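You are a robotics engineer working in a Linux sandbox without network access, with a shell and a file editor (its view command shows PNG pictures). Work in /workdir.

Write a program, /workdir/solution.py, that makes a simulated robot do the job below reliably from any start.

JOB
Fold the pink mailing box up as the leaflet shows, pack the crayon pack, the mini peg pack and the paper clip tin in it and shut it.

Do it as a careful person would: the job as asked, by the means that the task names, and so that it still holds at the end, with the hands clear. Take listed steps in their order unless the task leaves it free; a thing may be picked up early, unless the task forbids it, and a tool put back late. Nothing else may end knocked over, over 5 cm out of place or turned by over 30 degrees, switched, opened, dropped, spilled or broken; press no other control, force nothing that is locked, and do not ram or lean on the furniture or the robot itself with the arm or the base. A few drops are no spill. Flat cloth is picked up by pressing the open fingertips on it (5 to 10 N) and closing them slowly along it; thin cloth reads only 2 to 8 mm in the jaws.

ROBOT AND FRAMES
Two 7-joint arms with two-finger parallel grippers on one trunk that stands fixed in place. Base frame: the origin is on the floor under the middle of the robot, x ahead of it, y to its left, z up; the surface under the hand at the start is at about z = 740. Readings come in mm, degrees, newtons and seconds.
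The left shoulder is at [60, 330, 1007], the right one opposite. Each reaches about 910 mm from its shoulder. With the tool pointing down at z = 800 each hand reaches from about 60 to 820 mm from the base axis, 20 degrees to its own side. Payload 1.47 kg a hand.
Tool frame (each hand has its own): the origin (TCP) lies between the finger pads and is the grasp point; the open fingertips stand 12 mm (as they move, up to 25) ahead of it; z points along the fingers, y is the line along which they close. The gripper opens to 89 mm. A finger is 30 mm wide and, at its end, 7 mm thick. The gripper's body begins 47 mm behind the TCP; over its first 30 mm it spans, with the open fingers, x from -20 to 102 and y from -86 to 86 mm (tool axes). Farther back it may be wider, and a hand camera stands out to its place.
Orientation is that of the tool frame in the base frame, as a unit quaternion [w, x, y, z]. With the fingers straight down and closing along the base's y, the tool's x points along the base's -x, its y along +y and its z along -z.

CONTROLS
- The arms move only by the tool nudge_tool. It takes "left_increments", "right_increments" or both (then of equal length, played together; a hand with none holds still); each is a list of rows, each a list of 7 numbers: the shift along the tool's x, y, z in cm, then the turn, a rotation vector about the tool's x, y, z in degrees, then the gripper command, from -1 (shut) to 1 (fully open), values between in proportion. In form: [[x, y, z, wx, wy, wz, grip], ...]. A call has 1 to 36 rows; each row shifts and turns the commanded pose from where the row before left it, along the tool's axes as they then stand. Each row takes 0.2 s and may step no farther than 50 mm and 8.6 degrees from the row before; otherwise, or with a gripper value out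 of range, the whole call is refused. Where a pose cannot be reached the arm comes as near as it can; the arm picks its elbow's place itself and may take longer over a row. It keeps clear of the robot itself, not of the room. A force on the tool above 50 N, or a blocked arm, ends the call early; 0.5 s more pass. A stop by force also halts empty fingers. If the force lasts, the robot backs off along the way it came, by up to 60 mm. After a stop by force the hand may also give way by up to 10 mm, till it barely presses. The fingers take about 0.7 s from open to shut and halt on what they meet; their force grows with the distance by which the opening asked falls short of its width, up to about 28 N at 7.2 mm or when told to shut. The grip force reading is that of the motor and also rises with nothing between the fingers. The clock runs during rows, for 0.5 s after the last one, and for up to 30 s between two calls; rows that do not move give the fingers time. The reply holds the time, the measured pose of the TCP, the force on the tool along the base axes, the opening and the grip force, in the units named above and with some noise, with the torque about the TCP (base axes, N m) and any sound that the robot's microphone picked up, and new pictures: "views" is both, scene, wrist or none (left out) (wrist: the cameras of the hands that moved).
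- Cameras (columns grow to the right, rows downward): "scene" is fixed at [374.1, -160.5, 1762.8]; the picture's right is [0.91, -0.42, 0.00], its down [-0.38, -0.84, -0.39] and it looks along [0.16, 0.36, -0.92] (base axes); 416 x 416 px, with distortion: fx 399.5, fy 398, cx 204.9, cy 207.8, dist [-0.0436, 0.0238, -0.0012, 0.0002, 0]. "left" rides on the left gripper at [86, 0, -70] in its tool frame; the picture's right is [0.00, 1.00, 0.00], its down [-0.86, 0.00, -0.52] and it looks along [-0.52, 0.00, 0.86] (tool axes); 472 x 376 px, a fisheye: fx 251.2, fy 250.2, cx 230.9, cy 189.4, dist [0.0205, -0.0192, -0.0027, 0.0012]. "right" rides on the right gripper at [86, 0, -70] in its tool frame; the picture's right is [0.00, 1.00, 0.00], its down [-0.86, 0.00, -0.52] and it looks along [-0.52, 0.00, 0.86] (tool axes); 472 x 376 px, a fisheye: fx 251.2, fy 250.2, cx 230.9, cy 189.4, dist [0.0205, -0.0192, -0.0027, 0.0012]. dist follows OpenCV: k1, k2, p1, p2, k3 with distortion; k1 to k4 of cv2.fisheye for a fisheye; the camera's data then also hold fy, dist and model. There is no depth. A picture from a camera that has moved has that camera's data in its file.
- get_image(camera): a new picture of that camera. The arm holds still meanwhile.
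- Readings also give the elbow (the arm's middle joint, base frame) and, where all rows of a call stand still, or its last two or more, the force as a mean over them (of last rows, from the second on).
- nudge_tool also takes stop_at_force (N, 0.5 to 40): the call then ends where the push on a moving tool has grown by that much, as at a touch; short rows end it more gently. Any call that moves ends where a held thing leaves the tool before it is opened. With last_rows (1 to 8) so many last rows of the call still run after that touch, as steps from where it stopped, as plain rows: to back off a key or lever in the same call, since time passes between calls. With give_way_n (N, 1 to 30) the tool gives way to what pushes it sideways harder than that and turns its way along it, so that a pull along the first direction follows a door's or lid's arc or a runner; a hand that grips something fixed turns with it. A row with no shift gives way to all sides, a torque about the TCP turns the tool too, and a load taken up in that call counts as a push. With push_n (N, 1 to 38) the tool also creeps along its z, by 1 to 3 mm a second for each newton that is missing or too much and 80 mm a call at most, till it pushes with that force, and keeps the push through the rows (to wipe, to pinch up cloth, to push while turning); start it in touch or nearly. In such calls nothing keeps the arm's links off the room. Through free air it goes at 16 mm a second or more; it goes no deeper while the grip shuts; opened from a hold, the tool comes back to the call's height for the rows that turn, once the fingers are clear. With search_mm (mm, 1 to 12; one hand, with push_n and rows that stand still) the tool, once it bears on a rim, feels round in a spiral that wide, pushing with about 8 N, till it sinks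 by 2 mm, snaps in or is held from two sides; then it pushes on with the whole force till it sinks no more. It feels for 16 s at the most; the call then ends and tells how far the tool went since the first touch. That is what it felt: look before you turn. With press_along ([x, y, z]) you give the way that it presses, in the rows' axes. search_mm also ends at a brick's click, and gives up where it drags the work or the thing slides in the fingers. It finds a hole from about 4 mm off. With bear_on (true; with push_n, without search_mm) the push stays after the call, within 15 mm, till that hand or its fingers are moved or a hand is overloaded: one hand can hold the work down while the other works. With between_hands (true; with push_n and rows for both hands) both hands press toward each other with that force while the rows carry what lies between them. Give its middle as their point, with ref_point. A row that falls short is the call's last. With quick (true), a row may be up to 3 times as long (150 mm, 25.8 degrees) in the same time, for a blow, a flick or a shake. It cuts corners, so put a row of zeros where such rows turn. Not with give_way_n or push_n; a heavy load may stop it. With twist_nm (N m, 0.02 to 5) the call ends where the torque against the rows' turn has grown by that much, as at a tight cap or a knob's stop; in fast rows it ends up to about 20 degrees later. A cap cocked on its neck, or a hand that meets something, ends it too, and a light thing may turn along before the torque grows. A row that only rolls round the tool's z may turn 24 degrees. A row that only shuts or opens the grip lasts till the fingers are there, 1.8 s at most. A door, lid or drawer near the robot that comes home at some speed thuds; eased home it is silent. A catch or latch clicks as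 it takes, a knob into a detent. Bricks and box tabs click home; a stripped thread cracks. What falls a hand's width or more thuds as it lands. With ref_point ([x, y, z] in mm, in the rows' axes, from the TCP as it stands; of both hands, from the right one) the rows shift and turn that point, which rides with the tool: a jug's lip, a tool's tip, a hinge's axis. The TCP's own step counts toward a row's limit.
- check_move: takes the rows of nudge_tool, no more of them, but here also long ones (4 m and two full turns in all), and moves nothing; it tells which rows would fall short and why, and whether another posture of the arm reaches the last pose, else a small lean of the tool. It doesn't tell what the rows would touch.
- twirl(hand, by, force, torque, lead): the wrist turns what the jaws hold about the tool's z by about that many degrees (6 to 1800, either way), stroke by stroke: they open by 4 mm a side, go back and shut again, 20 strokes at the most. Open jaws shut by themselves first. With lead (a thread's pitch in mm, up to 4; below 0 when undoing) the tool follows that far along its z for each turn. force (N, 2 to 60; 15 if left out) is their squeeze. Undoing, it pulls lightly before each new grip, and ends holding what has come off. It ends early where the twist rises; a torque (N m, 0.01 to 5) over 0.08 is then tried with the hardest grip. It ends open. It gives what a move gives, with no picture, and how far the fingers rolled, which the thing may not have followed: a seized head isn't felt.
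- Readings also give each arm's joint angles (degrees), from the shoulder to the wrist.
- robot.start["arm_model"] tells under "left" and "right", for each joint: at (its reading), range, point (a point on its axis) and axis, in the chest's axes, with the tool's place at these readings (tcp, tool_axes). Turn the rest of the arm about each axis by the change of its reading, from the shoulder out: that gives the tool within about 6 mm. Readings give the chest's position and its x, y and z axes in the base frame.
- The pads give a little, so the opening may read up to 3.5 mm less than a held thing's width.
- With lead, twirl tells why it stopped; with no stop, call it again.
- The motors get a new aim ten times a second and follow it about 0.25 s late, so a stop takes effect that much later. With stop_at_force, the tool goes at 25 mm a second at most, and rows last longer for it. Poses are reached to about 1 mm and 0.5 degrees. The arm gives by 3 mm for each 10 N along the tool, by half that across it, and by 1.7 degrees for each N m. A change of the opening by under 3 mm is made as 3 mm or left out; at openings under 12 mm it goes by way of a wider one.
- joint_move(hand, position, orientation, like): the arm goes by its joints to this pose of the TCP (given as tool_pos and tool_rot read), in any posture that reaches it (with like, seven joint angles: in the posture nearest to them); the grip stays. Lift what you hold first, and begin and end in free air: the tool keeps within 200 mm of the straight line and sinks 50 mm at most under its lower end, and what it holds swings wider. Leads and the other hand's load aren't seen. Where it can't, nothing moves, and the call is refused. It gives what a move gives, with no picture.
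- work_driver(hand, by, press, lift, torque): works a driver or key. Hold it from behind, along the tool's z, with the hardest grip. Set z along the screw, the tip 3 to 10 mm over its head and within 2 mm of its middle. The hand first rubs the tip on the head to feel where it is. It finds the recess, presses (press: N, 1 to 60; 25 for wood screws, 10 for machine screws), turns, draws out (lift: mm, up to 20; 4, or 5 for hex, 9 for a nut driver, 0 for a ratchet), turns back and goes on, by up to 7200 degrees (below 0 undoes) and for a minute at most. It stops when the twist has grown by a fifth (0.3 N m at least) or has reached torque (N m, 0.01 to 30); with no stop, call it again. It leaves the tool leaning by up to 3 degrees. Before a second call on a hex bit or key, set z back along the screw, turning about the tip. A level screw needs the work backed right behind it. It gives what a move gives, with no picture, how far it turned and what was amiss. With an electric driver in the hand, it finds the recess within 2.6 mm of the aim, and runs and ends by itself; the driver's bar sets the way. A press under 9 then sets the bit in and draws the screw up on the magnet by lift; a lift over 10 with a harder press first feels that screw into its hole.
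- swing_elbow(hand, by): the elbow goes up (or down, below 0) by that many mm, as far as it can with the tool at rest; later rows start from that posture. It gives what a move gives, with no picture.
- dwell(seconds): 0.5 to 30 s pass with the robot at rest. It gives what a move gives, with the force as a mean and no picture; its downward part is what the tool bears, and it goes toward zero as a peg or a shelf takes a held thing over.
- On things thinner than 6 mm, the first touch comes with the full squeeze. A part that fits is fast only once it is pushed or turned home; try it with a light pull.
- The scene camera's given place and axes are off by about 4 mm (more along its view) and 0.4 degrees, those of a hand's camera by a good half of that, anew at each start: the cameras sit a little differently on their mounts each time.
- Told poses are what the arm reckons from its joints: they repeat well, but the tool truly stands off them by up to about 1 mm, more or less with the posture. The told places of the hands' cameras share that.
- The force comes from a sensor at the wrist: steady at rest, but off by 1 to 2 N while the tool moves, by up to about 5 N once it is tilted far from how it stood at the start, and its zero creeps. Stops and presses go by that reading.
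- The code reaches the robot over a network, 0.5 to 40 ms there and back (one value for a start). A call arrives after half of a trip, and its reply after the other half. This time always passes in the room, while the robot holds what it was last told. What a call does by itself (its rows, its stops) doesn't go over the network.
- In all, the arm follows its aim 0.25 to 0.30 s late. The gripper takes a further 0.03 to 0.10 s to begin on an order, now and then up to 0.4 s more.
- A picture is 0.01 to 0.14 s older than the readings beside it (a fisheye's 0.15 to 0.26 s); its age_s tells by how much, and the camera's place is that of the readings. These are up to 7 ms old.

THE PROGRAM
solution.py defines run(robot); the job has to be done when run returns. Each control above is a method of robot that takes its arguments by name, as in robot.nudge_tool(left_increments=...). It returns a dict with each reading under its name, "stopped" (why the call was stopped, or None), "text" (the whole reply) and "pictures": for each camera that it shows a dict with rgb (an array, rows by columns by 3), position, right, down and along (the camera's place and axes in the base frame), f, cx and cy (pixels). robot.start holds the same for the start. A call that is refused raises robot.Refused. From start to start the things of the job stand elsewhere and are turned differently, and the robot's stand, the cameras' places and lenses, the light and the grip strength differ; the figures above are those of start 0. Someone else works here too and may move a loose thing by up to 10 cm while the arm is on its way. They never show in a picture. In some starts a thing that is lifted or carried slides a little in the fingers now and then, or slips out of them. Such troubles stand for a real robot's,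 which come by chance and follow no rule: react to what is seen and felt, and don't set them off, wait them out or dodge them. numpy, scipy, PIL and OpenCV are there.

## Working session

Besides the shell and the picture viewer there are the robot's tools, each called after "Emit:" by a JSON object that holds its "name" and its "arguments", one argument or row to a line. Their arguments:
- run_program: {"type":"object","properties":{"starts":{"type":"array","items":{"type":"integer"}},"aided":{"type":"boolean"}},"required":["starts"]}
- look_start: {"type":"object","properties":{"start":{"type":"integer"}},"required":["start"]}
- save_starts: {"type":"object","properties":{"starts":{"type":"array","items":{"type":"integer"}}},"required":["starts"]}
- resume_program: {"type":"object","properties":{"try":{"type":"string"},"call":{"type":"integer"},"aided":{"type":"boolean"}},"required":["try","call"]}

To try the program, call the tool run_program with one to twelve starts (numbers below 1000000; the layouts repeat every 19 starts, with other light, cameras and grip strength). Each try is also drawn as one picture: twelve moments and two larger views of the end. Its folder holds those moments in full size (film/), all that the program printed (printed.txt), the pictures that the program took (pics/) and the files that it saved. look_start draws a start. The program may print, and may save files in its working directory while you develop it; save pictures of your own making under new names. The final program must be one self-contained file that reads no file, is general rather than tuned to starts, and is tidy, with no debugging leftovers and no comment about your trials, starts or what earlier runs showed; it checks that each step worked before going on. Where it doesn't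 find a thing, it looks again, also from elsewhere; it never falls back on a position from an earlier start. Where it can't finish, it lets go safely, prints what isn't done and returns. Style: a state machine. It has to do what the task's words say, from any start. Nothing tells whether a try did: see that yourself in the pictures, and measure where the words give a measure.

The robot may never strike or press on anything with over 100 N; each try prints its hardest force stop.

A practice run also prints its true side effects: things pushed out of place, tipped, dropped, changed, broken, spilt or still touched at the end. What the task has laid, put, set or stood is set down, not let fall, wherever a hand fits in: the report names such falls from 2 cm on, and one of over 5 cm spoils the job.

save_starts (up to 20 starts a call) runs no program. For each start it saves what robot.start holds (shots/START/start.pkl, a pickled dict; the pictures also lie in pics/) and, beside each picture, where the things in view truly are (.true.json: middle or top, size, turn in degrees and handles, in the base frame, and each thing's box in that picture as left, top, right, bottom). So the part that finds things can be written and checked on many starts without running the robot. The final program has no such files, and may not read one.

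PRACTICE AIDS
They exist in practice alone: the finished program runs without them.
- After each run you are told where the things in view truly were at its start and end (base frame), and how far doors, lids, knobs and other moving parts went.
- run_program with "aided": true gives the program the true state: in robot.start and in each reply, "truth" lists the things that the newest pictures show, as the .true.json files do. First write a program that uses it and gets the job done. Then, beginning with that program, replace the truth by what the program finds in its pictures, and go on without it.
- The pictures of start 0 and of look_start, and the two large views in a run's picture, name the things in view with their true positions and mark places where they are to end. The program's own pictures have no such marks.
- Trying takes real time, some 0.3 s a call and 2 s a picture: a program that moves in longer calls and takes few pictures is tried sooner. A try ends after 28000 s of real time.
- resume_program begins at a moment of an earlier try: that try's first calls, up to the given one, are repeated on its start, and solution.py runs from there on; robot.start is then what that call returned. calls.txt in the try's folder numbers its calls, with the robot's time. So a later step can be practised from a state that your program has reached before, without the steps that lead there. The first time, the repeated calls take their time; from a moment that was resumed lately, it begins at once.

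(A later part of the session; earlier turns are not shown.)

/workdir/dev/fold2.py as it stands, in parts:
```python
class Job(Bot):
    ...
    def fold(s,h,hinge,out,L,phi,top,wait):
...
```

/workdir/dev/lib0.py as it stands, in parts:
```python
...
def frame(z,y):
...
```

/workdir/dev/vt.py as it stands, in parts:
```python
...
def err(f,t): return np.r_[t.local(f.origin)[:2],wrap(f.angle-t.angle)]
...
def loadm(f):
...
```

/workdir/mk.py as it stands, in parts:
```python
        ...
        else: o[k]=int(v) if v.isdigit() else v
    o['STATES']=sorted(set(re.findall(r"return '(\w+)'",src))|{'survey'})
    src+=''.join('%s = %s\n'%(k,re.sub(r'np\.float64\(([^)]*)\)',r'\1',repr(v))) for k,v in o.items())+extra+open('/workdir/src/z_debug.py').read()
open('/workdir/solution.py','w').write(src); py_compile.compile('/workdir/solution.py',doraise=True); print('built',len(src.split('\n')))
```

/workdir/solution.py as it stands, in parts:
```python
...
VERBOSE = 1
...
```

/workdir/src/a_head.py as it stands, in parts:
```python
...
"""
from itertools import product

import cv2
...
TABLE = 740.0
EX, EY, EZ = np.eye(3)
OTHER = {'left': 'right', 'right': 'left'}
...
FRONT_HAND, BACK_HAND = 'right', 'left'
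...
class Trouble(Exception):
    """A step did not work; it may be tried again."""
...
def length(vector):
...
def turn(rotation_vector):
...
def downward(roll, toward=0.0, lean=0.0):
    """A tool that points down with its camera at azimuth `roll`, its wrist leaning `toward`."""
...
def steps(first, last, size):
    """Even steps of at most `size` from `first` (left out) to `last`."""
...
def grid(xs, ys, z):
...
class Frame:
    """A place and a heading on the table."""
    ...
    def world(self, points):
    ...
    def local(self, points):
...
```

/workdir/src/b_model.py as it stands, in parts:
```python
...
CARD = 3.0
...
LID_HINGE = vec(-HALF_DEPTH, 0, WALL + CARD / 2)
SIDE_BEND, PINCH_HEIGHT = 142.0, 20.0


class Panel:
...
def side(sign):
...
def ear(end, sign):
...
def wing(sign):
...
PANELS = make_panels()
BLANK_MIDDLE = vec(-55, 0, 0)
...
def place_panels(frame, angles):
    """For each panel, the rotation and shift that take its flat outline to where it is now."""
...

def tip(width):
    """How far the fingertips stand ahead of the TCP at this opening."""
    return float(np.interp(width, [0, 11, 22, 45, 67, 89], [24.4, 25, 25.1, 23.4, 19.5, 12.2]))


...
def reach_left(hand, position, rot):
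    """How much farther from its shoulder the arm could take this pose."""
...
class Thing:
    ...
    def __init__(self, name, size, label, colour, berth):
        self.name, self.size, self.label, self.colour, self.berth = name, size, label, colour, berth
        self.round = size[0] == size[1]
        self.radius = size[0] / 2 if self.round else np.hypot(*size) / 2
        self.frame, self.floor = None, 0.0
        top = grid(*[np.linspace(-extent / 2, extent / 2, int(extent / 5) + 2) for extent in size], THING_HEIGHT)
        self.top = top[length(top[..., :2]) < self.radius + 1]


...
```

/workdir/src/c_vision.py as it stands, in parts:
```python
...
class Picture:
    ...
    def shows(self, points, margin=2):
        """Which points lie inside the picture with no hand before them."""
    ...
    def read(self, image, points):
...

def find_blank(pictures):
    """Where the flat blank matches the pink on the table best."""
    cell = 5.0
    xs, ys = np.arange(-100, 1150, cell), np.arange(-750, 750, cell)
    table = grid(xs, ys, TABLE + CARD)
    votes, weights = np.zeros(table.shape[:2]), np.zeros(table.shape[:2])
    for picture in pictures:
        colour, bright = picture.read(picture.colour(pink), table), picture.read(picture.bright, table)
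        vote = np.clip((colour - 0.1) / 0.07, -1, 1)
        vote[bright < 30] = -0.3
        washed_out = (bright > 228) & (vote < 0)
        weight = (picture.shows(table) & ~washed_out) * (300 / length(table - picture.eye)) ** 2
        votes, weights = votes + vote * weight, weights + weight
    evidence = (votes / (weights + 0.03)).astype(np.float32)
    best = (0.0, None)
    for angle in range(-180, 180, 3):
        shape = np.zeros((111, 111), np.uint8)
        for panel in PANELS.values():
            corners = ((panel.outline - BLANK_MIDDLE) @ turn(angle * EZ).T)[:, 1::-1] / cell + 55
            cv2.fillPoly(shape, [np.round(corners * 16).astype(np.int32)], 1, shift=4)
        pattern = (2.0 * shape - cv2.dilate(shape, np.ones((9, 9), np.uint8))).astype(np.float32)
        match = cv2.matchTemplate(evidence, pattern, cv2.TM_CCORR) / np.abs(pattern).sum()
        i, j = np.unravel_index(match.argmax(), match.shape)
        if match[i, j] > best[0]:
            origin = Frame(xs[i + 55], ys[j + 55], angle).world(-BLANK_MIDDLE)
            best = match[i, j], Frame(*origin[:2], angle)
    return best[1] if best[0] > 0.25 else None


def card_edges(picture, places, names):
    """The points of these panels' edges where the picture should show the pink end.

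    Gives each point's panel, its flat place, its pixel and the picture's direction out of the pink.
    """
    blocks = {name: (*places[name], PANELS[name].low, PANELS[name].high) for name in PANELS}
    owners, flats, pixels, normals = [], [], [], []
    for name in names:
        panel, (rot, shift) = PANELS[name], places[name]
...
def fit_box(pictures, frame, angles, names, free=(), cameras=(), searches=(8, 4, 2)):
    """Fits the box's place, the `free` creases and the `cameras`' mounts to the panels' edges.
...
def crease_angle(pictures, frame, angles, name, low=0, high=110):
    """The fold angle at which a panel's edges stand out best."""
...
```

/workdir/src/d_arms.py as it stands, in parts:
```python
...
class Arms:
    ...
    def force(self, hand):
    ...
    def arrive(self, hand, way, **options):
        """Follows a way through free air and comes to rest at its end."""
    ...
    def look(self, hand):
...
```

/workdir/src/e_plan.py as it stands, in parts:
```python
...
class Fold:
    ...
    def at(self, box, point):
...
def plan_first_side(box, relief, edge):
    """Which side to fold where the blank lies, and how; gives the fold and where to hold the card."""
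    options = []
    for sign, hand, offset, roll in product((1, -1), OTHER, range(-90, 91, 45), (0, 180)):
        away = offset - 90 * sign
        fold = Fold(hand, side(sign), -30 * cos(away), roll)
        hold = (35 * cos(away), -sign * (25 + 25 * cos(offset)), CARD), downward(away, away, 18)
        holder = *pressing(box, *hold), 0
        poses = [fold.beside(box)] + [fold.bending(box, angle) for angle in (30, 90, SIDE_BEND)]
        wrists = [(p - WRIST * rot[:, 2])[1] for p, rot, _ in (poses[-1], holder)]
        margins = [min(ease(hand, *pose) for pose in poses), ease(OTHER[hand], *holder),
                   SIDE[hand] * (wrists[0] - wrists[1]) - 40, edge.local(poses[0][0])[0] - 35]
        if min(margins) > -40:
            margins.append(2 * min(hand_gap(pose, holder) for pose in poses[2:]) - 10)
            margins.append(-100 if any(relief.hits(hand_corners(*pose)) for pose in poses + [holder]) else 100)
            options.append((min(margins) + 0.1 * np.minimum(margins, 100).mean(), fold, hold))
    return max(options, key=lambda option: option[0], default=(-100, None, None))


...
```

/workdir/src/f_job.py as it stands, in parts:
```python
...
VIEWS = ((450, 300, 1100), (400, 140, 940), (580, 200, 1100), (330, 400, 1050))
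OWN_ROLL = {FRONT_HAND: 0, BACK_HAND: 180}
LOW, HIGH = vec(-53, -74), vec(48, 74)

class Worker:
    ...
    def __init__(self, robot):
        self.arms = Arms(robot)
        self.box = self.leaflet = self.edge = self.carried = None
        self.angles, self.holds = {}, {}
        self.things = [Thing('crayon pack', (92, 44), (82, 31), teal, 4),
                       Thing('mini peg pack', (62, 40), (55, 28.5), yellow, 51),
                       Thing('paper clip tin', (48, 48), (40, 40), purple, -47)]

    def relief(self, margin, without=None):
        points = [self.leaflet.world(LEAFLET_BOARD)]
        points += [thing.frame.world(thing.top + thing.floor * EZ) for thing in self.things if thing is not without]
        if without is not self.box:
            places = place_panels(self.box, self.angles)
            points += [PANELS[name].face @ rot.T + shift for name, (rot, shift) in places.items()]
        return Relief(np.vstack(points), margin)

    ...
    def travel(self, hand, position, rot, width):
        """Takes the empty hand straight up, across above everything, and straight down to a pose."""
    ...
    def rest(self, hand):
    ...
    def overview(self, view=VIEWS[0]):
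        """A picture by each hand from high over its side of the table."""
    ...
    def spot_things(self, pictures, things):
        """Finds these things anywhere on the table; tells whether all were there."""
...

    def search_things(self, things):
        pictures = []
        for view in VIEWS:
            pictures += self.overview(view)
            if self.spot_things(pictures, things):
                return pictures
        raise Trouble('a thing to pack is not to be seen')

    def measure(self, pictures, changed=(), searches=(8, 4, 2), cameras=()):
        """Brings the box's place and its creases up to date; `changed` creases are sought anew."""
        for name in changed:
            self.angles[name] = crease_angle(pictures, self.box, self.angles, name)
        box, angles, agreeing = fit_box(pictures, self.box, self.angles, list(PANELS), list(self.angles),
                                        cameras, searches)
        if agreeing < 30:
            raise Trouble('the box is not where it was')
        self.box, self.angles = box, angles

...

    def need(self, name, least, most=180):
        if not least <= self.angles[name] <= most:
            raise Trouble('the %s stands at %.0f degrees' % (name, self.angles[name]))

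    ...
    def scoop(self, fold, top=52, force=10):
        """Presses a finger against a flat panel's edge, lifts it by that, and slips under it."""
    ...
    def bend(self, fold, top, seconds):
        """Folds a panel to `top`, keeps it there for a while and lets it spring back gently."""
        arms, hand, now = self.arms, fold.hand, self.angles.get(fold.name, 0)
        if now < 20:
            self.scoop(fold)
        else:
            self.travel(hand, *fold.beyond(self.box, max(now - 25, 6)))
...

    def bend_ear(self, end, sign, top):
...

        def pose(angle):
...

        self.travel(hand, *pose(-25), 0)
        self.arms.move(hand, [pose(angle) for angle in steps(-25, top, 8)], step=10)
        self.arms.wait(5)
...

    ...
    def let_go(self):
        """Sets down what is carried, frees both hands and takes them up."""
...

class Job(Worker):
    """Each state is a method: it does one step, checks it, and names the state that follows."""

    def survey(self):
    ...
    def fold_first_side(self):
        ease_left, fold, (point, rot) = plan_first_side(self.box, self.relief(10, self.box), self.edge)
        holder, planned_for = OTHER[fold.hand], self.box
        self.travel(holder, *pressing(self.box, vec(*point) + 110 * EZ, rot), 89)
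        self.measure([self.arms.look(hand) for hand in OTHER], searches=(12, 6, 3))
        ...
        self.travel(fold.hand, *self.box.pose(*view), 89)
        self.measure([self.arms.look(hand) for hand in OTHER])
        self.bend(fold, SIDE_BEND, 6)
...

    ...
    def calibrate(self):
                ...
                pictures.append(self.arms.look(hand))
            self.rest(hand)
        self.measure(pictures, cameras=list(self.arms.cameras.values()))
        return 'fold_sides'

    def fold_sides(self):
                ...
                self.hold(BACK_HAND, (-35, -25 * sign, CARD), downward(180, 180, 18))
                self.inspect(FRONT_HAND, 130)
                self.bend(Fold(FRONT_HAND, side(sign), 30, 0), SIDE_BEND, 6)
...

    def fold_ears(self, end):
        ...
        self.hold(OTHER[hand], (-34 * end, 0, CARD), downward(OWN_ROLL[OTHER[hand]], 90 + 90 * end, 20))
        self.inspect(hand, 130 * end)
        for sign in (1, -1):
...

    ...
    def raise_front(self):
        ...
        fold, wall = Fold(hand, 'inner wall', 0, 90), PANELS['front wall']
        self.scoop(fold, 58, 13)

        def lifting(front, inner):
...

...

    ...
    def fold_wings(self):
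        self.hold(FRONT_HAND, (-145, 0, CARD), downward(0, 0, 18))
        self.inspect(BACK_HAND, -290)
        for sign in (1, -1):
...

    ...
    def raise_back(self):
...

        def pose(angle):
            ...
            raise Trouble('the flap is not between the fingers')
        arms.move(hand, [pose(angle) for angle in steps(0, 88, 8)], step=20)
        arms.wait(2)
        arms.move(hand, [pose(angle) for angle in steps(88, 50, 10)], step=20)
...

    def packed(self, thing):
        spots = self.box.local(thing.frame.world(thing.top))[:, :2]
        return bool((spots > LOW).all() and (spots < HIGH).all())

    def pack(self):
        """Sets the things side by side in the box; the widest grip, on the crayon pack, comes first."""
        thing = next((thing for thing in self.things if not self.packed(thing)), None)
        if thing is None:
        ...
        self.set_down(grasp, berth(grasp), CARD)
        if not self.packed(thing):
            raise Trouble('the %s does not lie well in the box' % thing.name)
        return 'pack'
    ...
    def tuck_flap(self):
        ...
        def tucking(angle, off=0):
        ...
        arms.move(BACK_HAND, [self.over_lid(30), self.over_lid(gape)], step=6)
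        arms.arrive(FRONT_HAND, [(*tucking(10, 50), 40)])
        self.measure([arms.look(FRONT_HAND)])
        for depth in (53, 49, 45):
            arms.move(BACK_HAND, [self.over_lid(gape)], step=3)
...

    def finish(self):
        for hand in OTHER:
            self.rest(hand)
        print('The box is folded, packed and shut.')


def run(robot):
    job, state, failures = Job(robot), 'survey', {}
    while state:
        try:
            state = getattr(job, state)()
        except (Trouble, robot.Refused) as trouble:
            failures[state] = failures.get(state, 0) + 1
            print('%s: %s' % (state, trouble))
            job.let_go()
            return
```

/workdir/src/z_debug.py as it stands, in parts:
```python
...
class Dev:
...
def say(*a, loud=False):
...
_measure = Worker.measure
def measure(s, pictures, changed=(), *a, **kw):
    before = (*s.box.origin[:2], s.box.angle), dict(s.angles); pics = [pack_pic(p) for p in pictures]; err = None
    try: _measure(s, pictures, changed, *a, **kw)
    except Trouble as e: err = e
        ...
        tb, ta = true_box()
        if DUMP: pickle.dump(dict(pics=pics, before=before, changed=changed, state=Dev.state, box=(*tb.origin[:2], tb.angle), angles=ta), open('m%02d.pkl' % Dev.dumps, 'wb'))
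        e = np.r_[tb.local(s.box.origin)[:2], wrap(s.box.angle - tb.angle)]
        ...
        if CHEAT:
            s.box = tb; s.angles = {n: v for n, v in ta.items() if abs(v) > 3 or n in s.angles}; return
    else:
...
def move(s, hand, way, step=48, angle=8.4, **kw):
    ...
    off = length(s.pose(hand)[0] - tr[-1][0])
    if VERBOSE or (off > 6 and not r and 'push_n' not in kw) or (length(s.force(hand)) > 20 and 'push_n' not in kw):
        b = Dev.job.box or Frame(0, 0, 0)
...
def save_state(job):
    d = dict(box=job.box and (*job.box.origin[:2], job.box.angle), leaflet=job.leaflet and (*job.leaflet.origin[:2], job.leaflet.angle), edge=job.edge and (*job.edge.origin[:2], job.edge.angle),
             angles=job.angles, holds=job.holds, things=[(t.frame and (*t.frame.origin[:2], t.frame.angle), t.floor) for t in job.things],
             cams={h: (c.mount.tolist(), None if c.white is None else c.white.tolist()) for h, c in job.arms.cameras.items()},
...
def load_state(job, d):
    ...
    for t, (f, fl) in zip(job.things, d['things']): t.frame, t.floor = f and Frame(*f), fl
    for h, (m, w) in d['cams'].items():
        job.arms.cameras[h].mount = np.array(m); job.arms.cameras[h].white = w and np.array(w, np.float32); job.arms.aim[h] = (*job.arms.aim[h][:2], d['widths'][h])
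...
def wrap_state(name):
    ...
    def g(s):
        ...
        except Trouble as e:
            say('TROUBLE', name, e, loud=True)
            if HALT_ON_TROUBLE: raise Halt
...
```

```bash
cd /workdir && cat runs/044*/log.txt | sed 's/S+=8. S-=8. FE+=90 FE-=90 //; s/FW=90 WT=.. IW=10.//; s/BE+=.. BE-=.. //'
```

```text
327 == lower_lid t=642 W+=87 W-=83 F=46 BW=34 
328      l [-383.3  -55.4  220.2] off 1 F [ 0.3 -0.4 -0.2] w 88.8 W+=87 W-=83 F=46 BW=34 
329      r [110.4  -0.5 150.1] off 1 F [ 0.4 -0.2  0.1] w 88.8 W+=87 W-=83 F=46 BW=34 
331  m01 err [-2.2  0.1 -0. ] moved [-0.2  0.6] -0.2 BE+ 91/87 
332      r [74.3  0.5 98.7] off 1 F [ 0.2 -0.6 -0.5] w 0.0 W+=87 W-=83 F=46 BW=34 
333      r [73.6  0.2 81.3] off 1 F [ 0.3 -0.4 -0.5] w 0.0 W+=87 W-=83 F=46 BW=34 
334      r [73.9 -0.2 74.6] off 9 F [ 0.  -0.2  0.6] w 0.0 W+=87 W-=83 F=46 BW=34 
335      r [73.7  0.4 73.3] off 1 F [ 2.3 -5.8 18. ] w 0.0 W+=87 W-=83 F=46 BW=34 
337  m02 err [ 0.4  1.5 -0.1] moved [-0.8  0.4] 0.2 
338      l [-275.3   -0.    82.2] off 0 F [-1.6 -2.2  0.5] w 0.0 W+=87 W-=83 F=46 BW=34 
339      l [-88.8  -0.1 172.6] off 1 F [-2.4 -1.8  0.5] w 0.0 W+=87 W-=83 F=45 L=7 BW=85 
340      l [-59.8   0.1  77. ] off 1 F [-1.9 -2.4  3.3] w 70.5 W+=87 W-=87 F=45 L=56 BW=90 
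340 == tuck_flap t=668 W+=87 W-=87 F=45 L=56 BW=90 
341      r [74.4 -0.9 88.6] off 9 F [ 0.2 -0.6 -0.8] w 0.0 W+=87 W-=87 F=45 L=56 BW=90 
342      r [143.5  -0.9  98.7] off 1 F [ 0.3 -1.  -0.7] w 0.0 W+=87 W-=87 F=45 L=56 BW=90 
343      l [-54.7   0.1  74.4] off 2 F [-1.8 -1.9  3.2] w 70.5 W+=87 W-=87 F=45 L=58 BW=90 
344      r [152.    0.1 117. ] off 1 F [ 0.2 -0.2  0.3] w 40.0 W+=87 W-=87 F=45 L=58 BW=90 
345  m03 err [-6.6 -1.   0.4] moved [6.6 0.9] -0.4 the box is not where it was
346      l [-55.    0.1  74.1] off 1 F [-2.6 -2.   1.7] w 69.9 W+=87 W-=87 F=45 L=58 BW=90 
347      r [103.5   0.3 117.5] off 1 F [1.8 0.3 0.4] w 39.7 W+=87 W-=87 F=47 L=57 BW=90 
348      r [75.1  0.6 82.7] off 1 F [ 2.5 -0.7  0.5] w 40.0 W+=87 W-=87 F=103 L=60 BW=89 
349      r [69.1  0.3 82.8] off 1 F [ 2.7 -0.1 -0.5] w 40.0 W+=87 W-=87 F=110 L=59 BW=88 
350      l [-54.7   0.4  64.9] off 4 F [-2.8 -2.9  6.4] w 71.3 W+=87 W-=87 F=112 L=70 BW=88 
351      r [108.3   0.2  86. ] off 0 F [ 0.3 -0.3  0.3] w 40.0 W+=87 W-=87 F=95 L=72 BW=87 
351 == press_lid t=686 W+=87 W-=87 F=95 L=72 BW=87 
352      l [-53.1   0.5  54.1] off 4 F [-0.2 -2.1  4.2] w 70.7 W+=88 W-=88 F=93 L=83 BW=87 
353      l [-53.1   0.4  48.5] off 4 F [-0.9 -2.2  4.8] w 70.7 W+=88 W-=88 F=90 L=89 BW=87 
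355      l [-57.    0.2  57.3] off 1 F [-1.7 -2.3  0.4] w 69.9 W+=88 W-=88 F=89 L=90 BW=87 
356      l [-77.2   0.4 127.5] off 1 F [-1.4 -2.1  0.4] w 69.9 W+=88 W-=88 F=89 L=90 BW=87 
357      l [-389.5  -59.5  220. ] off 1 F [ 0.6 -0.3 -0.3] w 88.8 W+=88 W-=88 F=89 L=90 BW=87 
358      r [130.7   0.5 150.3] off 1 F [ 0.3 -0.2  0. ] w 88.3 W+=88 W-=88 F=89 L=90 BW=87 
360  m04 err [-1.3  0.4 -0.2] moved [6.6 1.2] 0.0 L 82/90 
360 == finish t=706 W+=88 W-=88 F=89 L=90 BW=87 
361      l [-394.9  -60.7  219.8] off 1 F [ 0.6 -0.3 -0.5] w 88.8 W+=88 W-=88 F=89 L=90 BW=87 
362      r [284.  -45.6 219.8] off 1 F [ 0.1 -0.2  0. ] w 88.3 W+=88 W-=88 F=89 L=90 BW=87 
364 wait W+=88 W-=88 F=89 L=90 BW=87 
366 wait W+=88 W-=88 F=89 L=90 BW=87 
366 END finish t=772 W+=88 W-=88 F=89 L=90 BW=87 
```

```bash
cd /workdir && python3 - <<'EOF'
s=open('src/c_vision.py').read()
a=s.index("def find_blank(pictures):")
b=s.index("def card_edges(")
new='''def pink_evidence(pictures, points):
    """From -1 to 1, how surely the pictures show pink at these points; near cameras count more."""
    votes, weights = np.zeros(points.shape[:-1]), np.zeros(points.shape[:-1])
    for picture in pictures:
        colour, bright = picture.read(picture.colour(pink), points), picture.read(picture.bright, points)
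        vote = np.clip((colour - 0.1) / 0.07, -1, 1)
        vote[bright < 30] = -0.3
        washed_out = (bright > 228) & (vote < 0)
        weight = (picture.shows(points) & ~washed_out) * (300 / length(points - picture.eye)) ** 2
        votes, weights = votes + vote * weight, weights + weight
    return (votes / (weights + 0.03)).astype(np.float32)


def find_box(pictures, angles, headings=range(-180, 180, 3)):
    """Where on the table the box, folded this far, matches the pink best; None if nowhere well."""
    cell, storey, half = 5.0, 25.0, 55
    xs, ys = np.arange(-100, 1150, cell), np.arange(-750, 750, cell)
    points = face_points(Frame(0, 0, 0), angles) - BLANK_MIDDLE - TABLE * EZ
    layers = np.round(points[:, 2] / storey).astype(int).clip(0)
    evidence = [pink_evidence(pictures, grid(xs, ys, TABLE + CARD + storey * k)) for k in range(layers.max() + 1)]
    best = (0.0, None)
    for angle in headings:
        patterns = np.zeros((len(evidence), 2 * half + 1, 2 * half + 1), np.float32)
        np.add.at(patterns, (layers, *np.round((points @ turn(angle * EZ).T)[:, :2].T / cell + half).astype(int)), 1)
        shadow = cv2.morphologyEx(np.uint8(patterns.any(0)), cv2.MORPH_CLOSE, np.ones((3, 3)))
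        patterns[0] -= cv2.dilate(shadow, np.ones((9, 9))) - shadow
        match = sum(cv2.matchTemplate(*pair, cv2.TM_CCORR) for pair in zip(evidence, patterns)) / np.abs(patterns).sum()
        i, j = np.unravel_index(match.argmax(), match.shape)
        if match[i, j] > best[0]:
            origin = Frame(xs[i + half], ys[j + half], angle).world(-BLANK_MIDDLE)
            best = match[i, j], Frame(*origin[:2], angle)
    return best[1] if best[0] > 0.25 else None


'''
s=s[:a]+new+s[b:]
open('src/c_vision.py','w').write(s)

s=open('src/b_model.py').read()
s=s.replace('''def tip(width):''','''def face_points(frame, angles):
    """Points all over the box's panels."""
    return np.vstack([PANELS[name].face @ rot.T + shift for name, (rot, shift) in place_panels(frame, angles).items()])


def tip(width):''')
open('src/b_model.py','w').write(s)

s=open('src/f_job.py').read()
s=s.replace('''            places = place_panels(self.box, self.angles)
            points += [PANELS[name].face @ rot.T + shift for name, (rot, shift) in places.items()]
''','''            points.append(face_points(self.box, self.angles))
''')
a=s.index("    def measure(self")
b=s.index("    def need(self")
s=s[:a]+'''    def expect(self, angles):
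        """Notes where these creases should come to rest; the next look finds out where they did."""
        self.angles.update(angles)
        self.unsure.update(angles)

    def measure(self, pictures, searches=(8, 4, 2), cameras=()):
        """Brings the box's place and its creases up to date."""
        box, angles = self.box, dict(self.angles)
        if self.unsure:
            steady = set(PANELS).difference(*map(family, self.unsure))
            box = fit_box(pictures, box, angles, steady, searches=searches)[0]
        for name in [name for name in PANELS if name in self.unsure]:
            angles[name] = crease_angle(pictures, box, angles, name)
        box, angles, agreeing = fit_box(pictures, box, angles, PANELS, list(angles), cameras, searches)
        if agreeing < 30:
            raise Trouble('the box is not where it was')
        self.box, self.angles, self.unsure = box, angles, set()

    def locate(self, headings):
        """Looks over the whole table for the box and for the things that are not yet packed."""
        pictures, loose = [], [thing for thing in self.things if not self.packed(thing)]
        for view in VIEWS:
            pictures += self.overview(view)
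            box = find_box(pictures, self.angles, self.box.angle + headings)
            if box and self.spot_things(pictures, loose):
                self.box = box
                return self.measure(pictures, (14, 7, 3))
        raise Trouble('the box or a thing to pack is not to be seen')

    def inspect(self, hand, x, z=150, searches=(8, 4, 2)):
        """Looks at the box from one of its ends."""
        self.travel(hand, *self.box.pose((x, 0, z), downward(OWN_ROLL[hand])), 89)
        self.measure([self.arms.look(each) for each in OTHER], searches)

'''+s[b:]
a=s.index("    def search_things(self")
b=s.index("    def expect(self")
s=s[:a]+'''    def packed(self, thing):
        spots = self.box.local(thing.frame.world(thing.top))[:, :2]
        return bool(thing.stowed and (spots > LOW).all() and (spots < HIGH).all())

'''+s[b:]
open('src/f_job.py','w').write(s)
EOF
grep -n "self.angles\[\|self.angles.update\|inspect(.*\[\|measure(.*\[fold\|search_things\|def packed" src/f_job.py
```

```text
66:    def packed(self, thing):
72:        self.angles.update(angles)
105:        if not least <= self.angles[name] <= most:
106:            raise Trouble('the %s stands at %.0f degrees' % (name, self.angles[name]))
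155:        self.angles[fold.name] = 0.58 * top
173:        self.angles[ear(end, sign)] = 0.58 * top
305:        self.measure([self.arms.look(hand) for hand in OTHER], [fold.name])
312:        self.measure(self.search_things(self.things), searches=(12, 6, 3))
355:                self.inspect(FRONT_HAND, 130, [side(sign)])
367:                self.inspect(hand, 130 * end, [ear(end, sign)])
392:            self.angles[side(sign)] = 86
407:        self.angles.update({'front wall': 50, 'wall top': 15, 'inner wall': 25})
408:        self.inspect(hand, 150, ['front wall'], 190)
445:        self.angles.update({'front wall': 90, 'wall top': 90, 'inner wall': 90})
447:        self.inspect(hand, 110, ['front wall'])
457:                self.inspect(BACK_HAND, -290, [wing(sign)])
460:        self.inspect(BACK_HAND, -290, ['flap'])
488:        self.angles['back wall'] = 50
490:        self.inspect(FRONT_HAND, 90, ['back wall'])
494:    def packed(self, thing):
546:        first = min(self.angles['back wall'], 50) - 15
552:        self.angles.update({'back wall': 90, 'lid': 58})
591:        self.angles.update({'back wall': 90, 'lid': 90, 'flap': 88})
593:        self.inspect(FRONT_HAND, 130, ['lid'])
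```

```bash
cd /workdir && python3 - <<'EOF'
s=open('src/f_job.py').read()
def rep(a,b,n=1):
    global s
    assert s.count(a)>=1,a
    s=s.replace(a,b)
rep("        self.angles, self.holds = {}, {}\n","        self.angles, self.unsure, self.holds = {}, set(), {}\n")
a=s.index("    def packed(self, thing):\n        spots = self.box.local(thing.frame.world(thing.top))[:, :2]\n        return bool(thing.stowed")
b=s.index("    def expect(self")
s=s[:a]+s[b:]
a=s.index("    def locate(self")
b=s.index("    def inspect(self")
s=s[:a]+'''    def locate(self, headings):
        """Looks over the whole table for the box and for the things that are not yet packed."""
        pictures, loose, found = [], [thing for thing in self.things if not thing.packed], False
        for view in VIEWS:
            pictures += self.overview(view)
            box = None if found else find_box(pictures, self.angles, self.box.angle + np.array(headings))
            if box:
                self.box, found = box, True
                self.measure(pictures, (14, 7, 3))
            if found and not self.spot_things(pictures, loose):
                self.travel(FRONT_HAND, *self.box.pose((-30, 0, 200), downward(0)), 89)
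                pictures.append(self.arms.look(FRONT_HAND))
            if found and self.spot_things(pictures, loose):
                return
        raise Trouble('the box or a thing to pack is not to be seen')

'''+s[b:]
rep("        if now < 20:\n            self.scoop(fold)","        self.expect({fold.name: SPRING * top})\n        if now < 20:\n            self.scoop(fold)")
rep("        self.angles[fold.name] = 0.58 * top\n","")
rep("        self.angles[ear(end, sign)] = 0.58 * top\n","")
rep("        self.travel(hand, *pose(-25), 0)\n","        self.expect({ear(end, sign): SPRING * top})\n        self.travel(hand, *pose(-25), 0)\n")
rep("self.measure([self.arms.look(hand) for hand in OTHER], [fold.name])","self.measure([self.arms.look(hand) for hand in OTHER])")
rep("        self.measure(self.search_things(self.things), searches=(12, 6, 3))\n","        self.locate(range(-30, 31, 3))\n")
rep("self.inspect(FRONT_HAND, 130, [side(sign)])","self.inspect(FRONT_HAND, 130)")
rep("self.inspect(hand, 130 * end, [ear(end, sign)])","self.inspect(hand, 130 * end)")
rep("""        self.angles.update({'front wall': 50, 'wall top': 15, 'inner wall': 25})
        self.inspect(hand, 150, ['front wall'], 190)""","""        self.angles.update({'wall top': 3, 'inner wall': 20})
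        self.inspect(hand, 150, 190)""")
rep("        self.scoop(fold, 58, 13)\n","        self.expect({'front wall': 46})\n        self.scoop(fold, 58, 13)\n")
rep("""        self.angles.update({'front wall': 90, 'wall top': 90, 'inner wall': 90})
        self.rest(BACK_HAND)
        self.inspect(hand, 110, ['front wall'])""","""        self.angles.update({'wall top': 80, 'inner wall': 100})
        self.expect({'front wall': 90})
        self.rest(BACK_HAND)
        self.inspect(hand, 130)""")
rep("self.inspect(BACK_HAND, -290, [wing(sign)])","self.inspect(BACK_HAND, -290)")
rep("self.inspect(BACK_HAND, -290, ['flap'])","self.inspect(BACK_HAND, -290)")
rep("""        self.angles['back wall'] = 50
        self.rest(hand)
        self.inspect(FRONT_HAND, 90, ['back wall'])""","""        self.rest(hand)
        self.inspect(FRONT_HAND, 90)""")
rep("        arms.move(hand, [pose(angle) for angle in steps(0, 88, 8)], step=20)\n","        self.expect({'back wall': 45})\n        arms.move(hand, [pose(angle) for angle in steps(0, 88, 8)], step=20)\n")
a=s.index("    def packed(self, thing):")
b=s.index("    def pack(self")
s=s[:a]+s[b:]
rep("if not self.packed(thing)), None)","if not thing.packed), None)")
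rep("""        if not self.packed(thing):
            raise""","""        spots = self.box.local(thing.frame.world(thing.top))[:, :2]
        thing.packed = bool((spots > FLOOR_LOW).all() and (spots < FLOOR_HIGH).all())
        if not thing.packed:
            raise""")
rep("LOW, HIGH = vec","FLOOR_LOW, FLOOR_HIGH = vec")
rep("""        self.angles.update({'back wall': 90, 'lid': 90, 'flap': 88})
        self.rest(BACK_HAND)
        self.inspect(FRONT_HAND, 130, ['lid'])""","""        self.angles.update({'back wall': 88, 'flap': 88})
        self.expect({'lid': 90})
        self.rest(BACK_HAND)
        self.inspect(FRONT_HAND, 130, searches=(12, 6, 3))""")
rep("""        arms.arrive(FRONT_HAND, [(*tucking(10, 50), 40)])
        self.measure([arms.look(FRONT_HAND)])
""","""        self.inspect(FRONT_HAND, 135, searches=(12, 6, 3))
        arms.move(FRONT_HAND, [(*tucking(10, 40), 40)])
""")
rep("find_blank(pictures)","find_box(pictures, {})")
rep("""        ease_left, fold, (point, rot) = plan_first_side(self.box, self.relief(10, self.box), self.edge)
        holder, planned_for = OTHER[fold.hand], self.box
""","""        if max(self.angles.get(side(sign), 0) for sign in (1, -1)) > 65:
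            return 'drag_blank'
        fold, (point, rot) = plan_first_side(self.box, self.relief(10, self.box), self.edge)
        holder = OTHER[fold.hand]
""")
a=s.index("    def finish(self):")
s=s[:a]+'''    def finish(self):
        for hand in OTHER:
            self.rest(hand)
        print('The box is folded, packed and shut.')

    def recover(self):
        """Frees the hands, looks where everything is now, and goes back to the step that failed."""
        self.let_go()
        if self.task in SPRUNG:
            self.angles.update(SPRUNG[self.task])
            self.unsure = set(SPRUNG[self.task]) - {'wall top', 'inner wall'}
        if self.task == 'survey':
            self.box = None
        else:
            self.locate(range(-180, 180, 3) if self.task in ('fold_first_side', 'drag_blank') else range(-45, 46, 3))
        return self.task


def run(robot):
    job, state, failures = Job(robot), 'survey', Counter()
    while state:
        job.task = state if state in TASKS else job.task
        try:
            state = getattr(job, state)()
        except (Trouble, robot.Refused) as trouble:
            print('Could not %s: %s.' % (TASKS[job.task], trouble))
            failures[job.task] += 1
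            state = 'recover' if failures[job.task] < TRIES else None
    if failures[job.task] >= TRIES:
        with suppress(Trouble, robot.Refused):
            job.let_go()
        print('Not done: %s.' % ', '.join(list(TASKS.values())[list(TASKS).index(job.task):]))
'''
rep('''class Job(Worker):
    """Each state is a method: it does one step, checks it, and names the state that follows."""
''','''# The states that can be begun anew after a failure, in their order.
TASKS = {'survey': 'find the blank and the things', 'fold_first_side': 'fold the first side up',
         'drag_blank': 'bring the blank within reach', 'calibrate': 'measure the blank',
         'fold_sides': 'fold the second side up', 'fold_front_ears': 'fold the front ears in',
         'fold_back_ears': 'fold the back ears in', 'raise_front': 'raise the front wall',
         'roll_front': 'roll the front wall over and lock it', 'fold_wings': 'fold the wings and the flap',
         'raise_back': 'raise the back wall', 'pack': 'pack the things', 'lower_lid': 'shut the lid',
         'finish': 'take the hands away'}
TRIES = 5
# About where the creases spring back to when one of these tasks is broken off.
SPRUNG = {'roll_front': {'front wall': 52, 'wall top': 25, 'inner wall': 65},
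          'lower_lid': {'back wall': 60, 'lid': 45, 'flap': 52}}


class Job(Worker):
    """Each state is a method: it does one step, checks it, and names the state that follows."""

    task = 'survey'
''')
open('src/f_job.py','w').write(s)

s=open('src/b_model.py').read()
rep("        self.frame, self.floor = None, 0.0\n","        self.frame, self.floor, self.packed = None, 0.0, False\n")
rep("SIDE_BEND, PINCH_HEIGHT = 142.0, 20.0\n","SIDE_BEND, PINCH_HEIGHT = 142.0, 20.0\nSPRING = 0.58\n")
open('src/b_model.py','w').write(s)
s=open('src/a_head.py').read()
rep("from itertools import product\n","from collections import Counter\nfrom contextlib import suppress\nfrom itertools import product\n")
open('src/a_head.py','w').write(s)
s=open('src/e_plan.py').read()
rep("    return max(options, key=lambda option: option[0], default=(-100, None, None))\n","    if not options:\n        raise Trouble('no side of the blank is within reach')\n    return max(options, key=lambda option: option[0])[1:]\n")
open('src/e_plan.py','w').write(s)
s=open('src/z_debug.py').read()
rep("def measure(s, pictures, changed=(), *a, **kw):\n","def measure(s, pictures, *a, **kw):\n    changed = set(s.unsure)\n")
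rep("_measure(s, pictures, changed, *a, **kw)","_measure(s, pictures, *a, **kw)")
rep("changed=changed, state=Dev.state,","changed=changed, args=(a, {k: v for k, v in kw.items() if k != 'cameras'}), state=Dev.state,")
rep("s.box = tb; s.angles =","s.box = tb; s.unsure = set(); s.angles =")
rep("things=[(t.frame and (*t.frame.origin[:2], t.frame.angle), t.floor) for t in job.things],","things=[(t.frame and (*t.frame.origin[:2], t.frame.angle), t.floor) for t in job.things], packed=[t.packed for t in job.things], task=job.task, unsure=sorted(job.unsure),")
rep("    for h, (m, w) in d['cams'].items():","    for t, p in zip(job.things, d.get('packed', ())): t.packed = p\n    job.task = d.get('task', d['state']); job.unsure = set(d.get('unsure', ()))\n    for h, (m, w) in d['cams'].items():")
rep("say('TROUBLE', name, e, loud=True)","say('TROUBLE', name, e)")
rep("if VERBOSE or (off > 6 and not r and 'push_n' not in kw) or","if VERBOSE or (off > 6 and not r and 'push_n' not in kw and (length(s.force(hand)) > 8 or reach_left(hand, *tr[-1][:2]) < 30)) or")
open('src/z_debug.py','w').write(s)
s=open('mk.py').read()
rep("|{'survey'})","|{'survey','recover'})")
open('mk.py','w').write(s)
EOF
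cat > dev/v3.py <<'EOF'
exec(open('/workdir/dev/vt.py').read())
for f in sorted(glob.glob('/workdir/runs/03[678]*/m01.pkl')):
    d=loadm(f); t=time.time(); b=find_box(d['pictures'],{})
    print(f[14:],len(d['pictures']),b and err(b,d['true']),'%.1fs'%(time.time()-t))
EOF
python3 dev/v3.py; ./mk.py CHEAT=1
```

```text
038_start1/m01.pkl 4 [ 1.8 -0.6  0.1] 0.7s
built 1653
```

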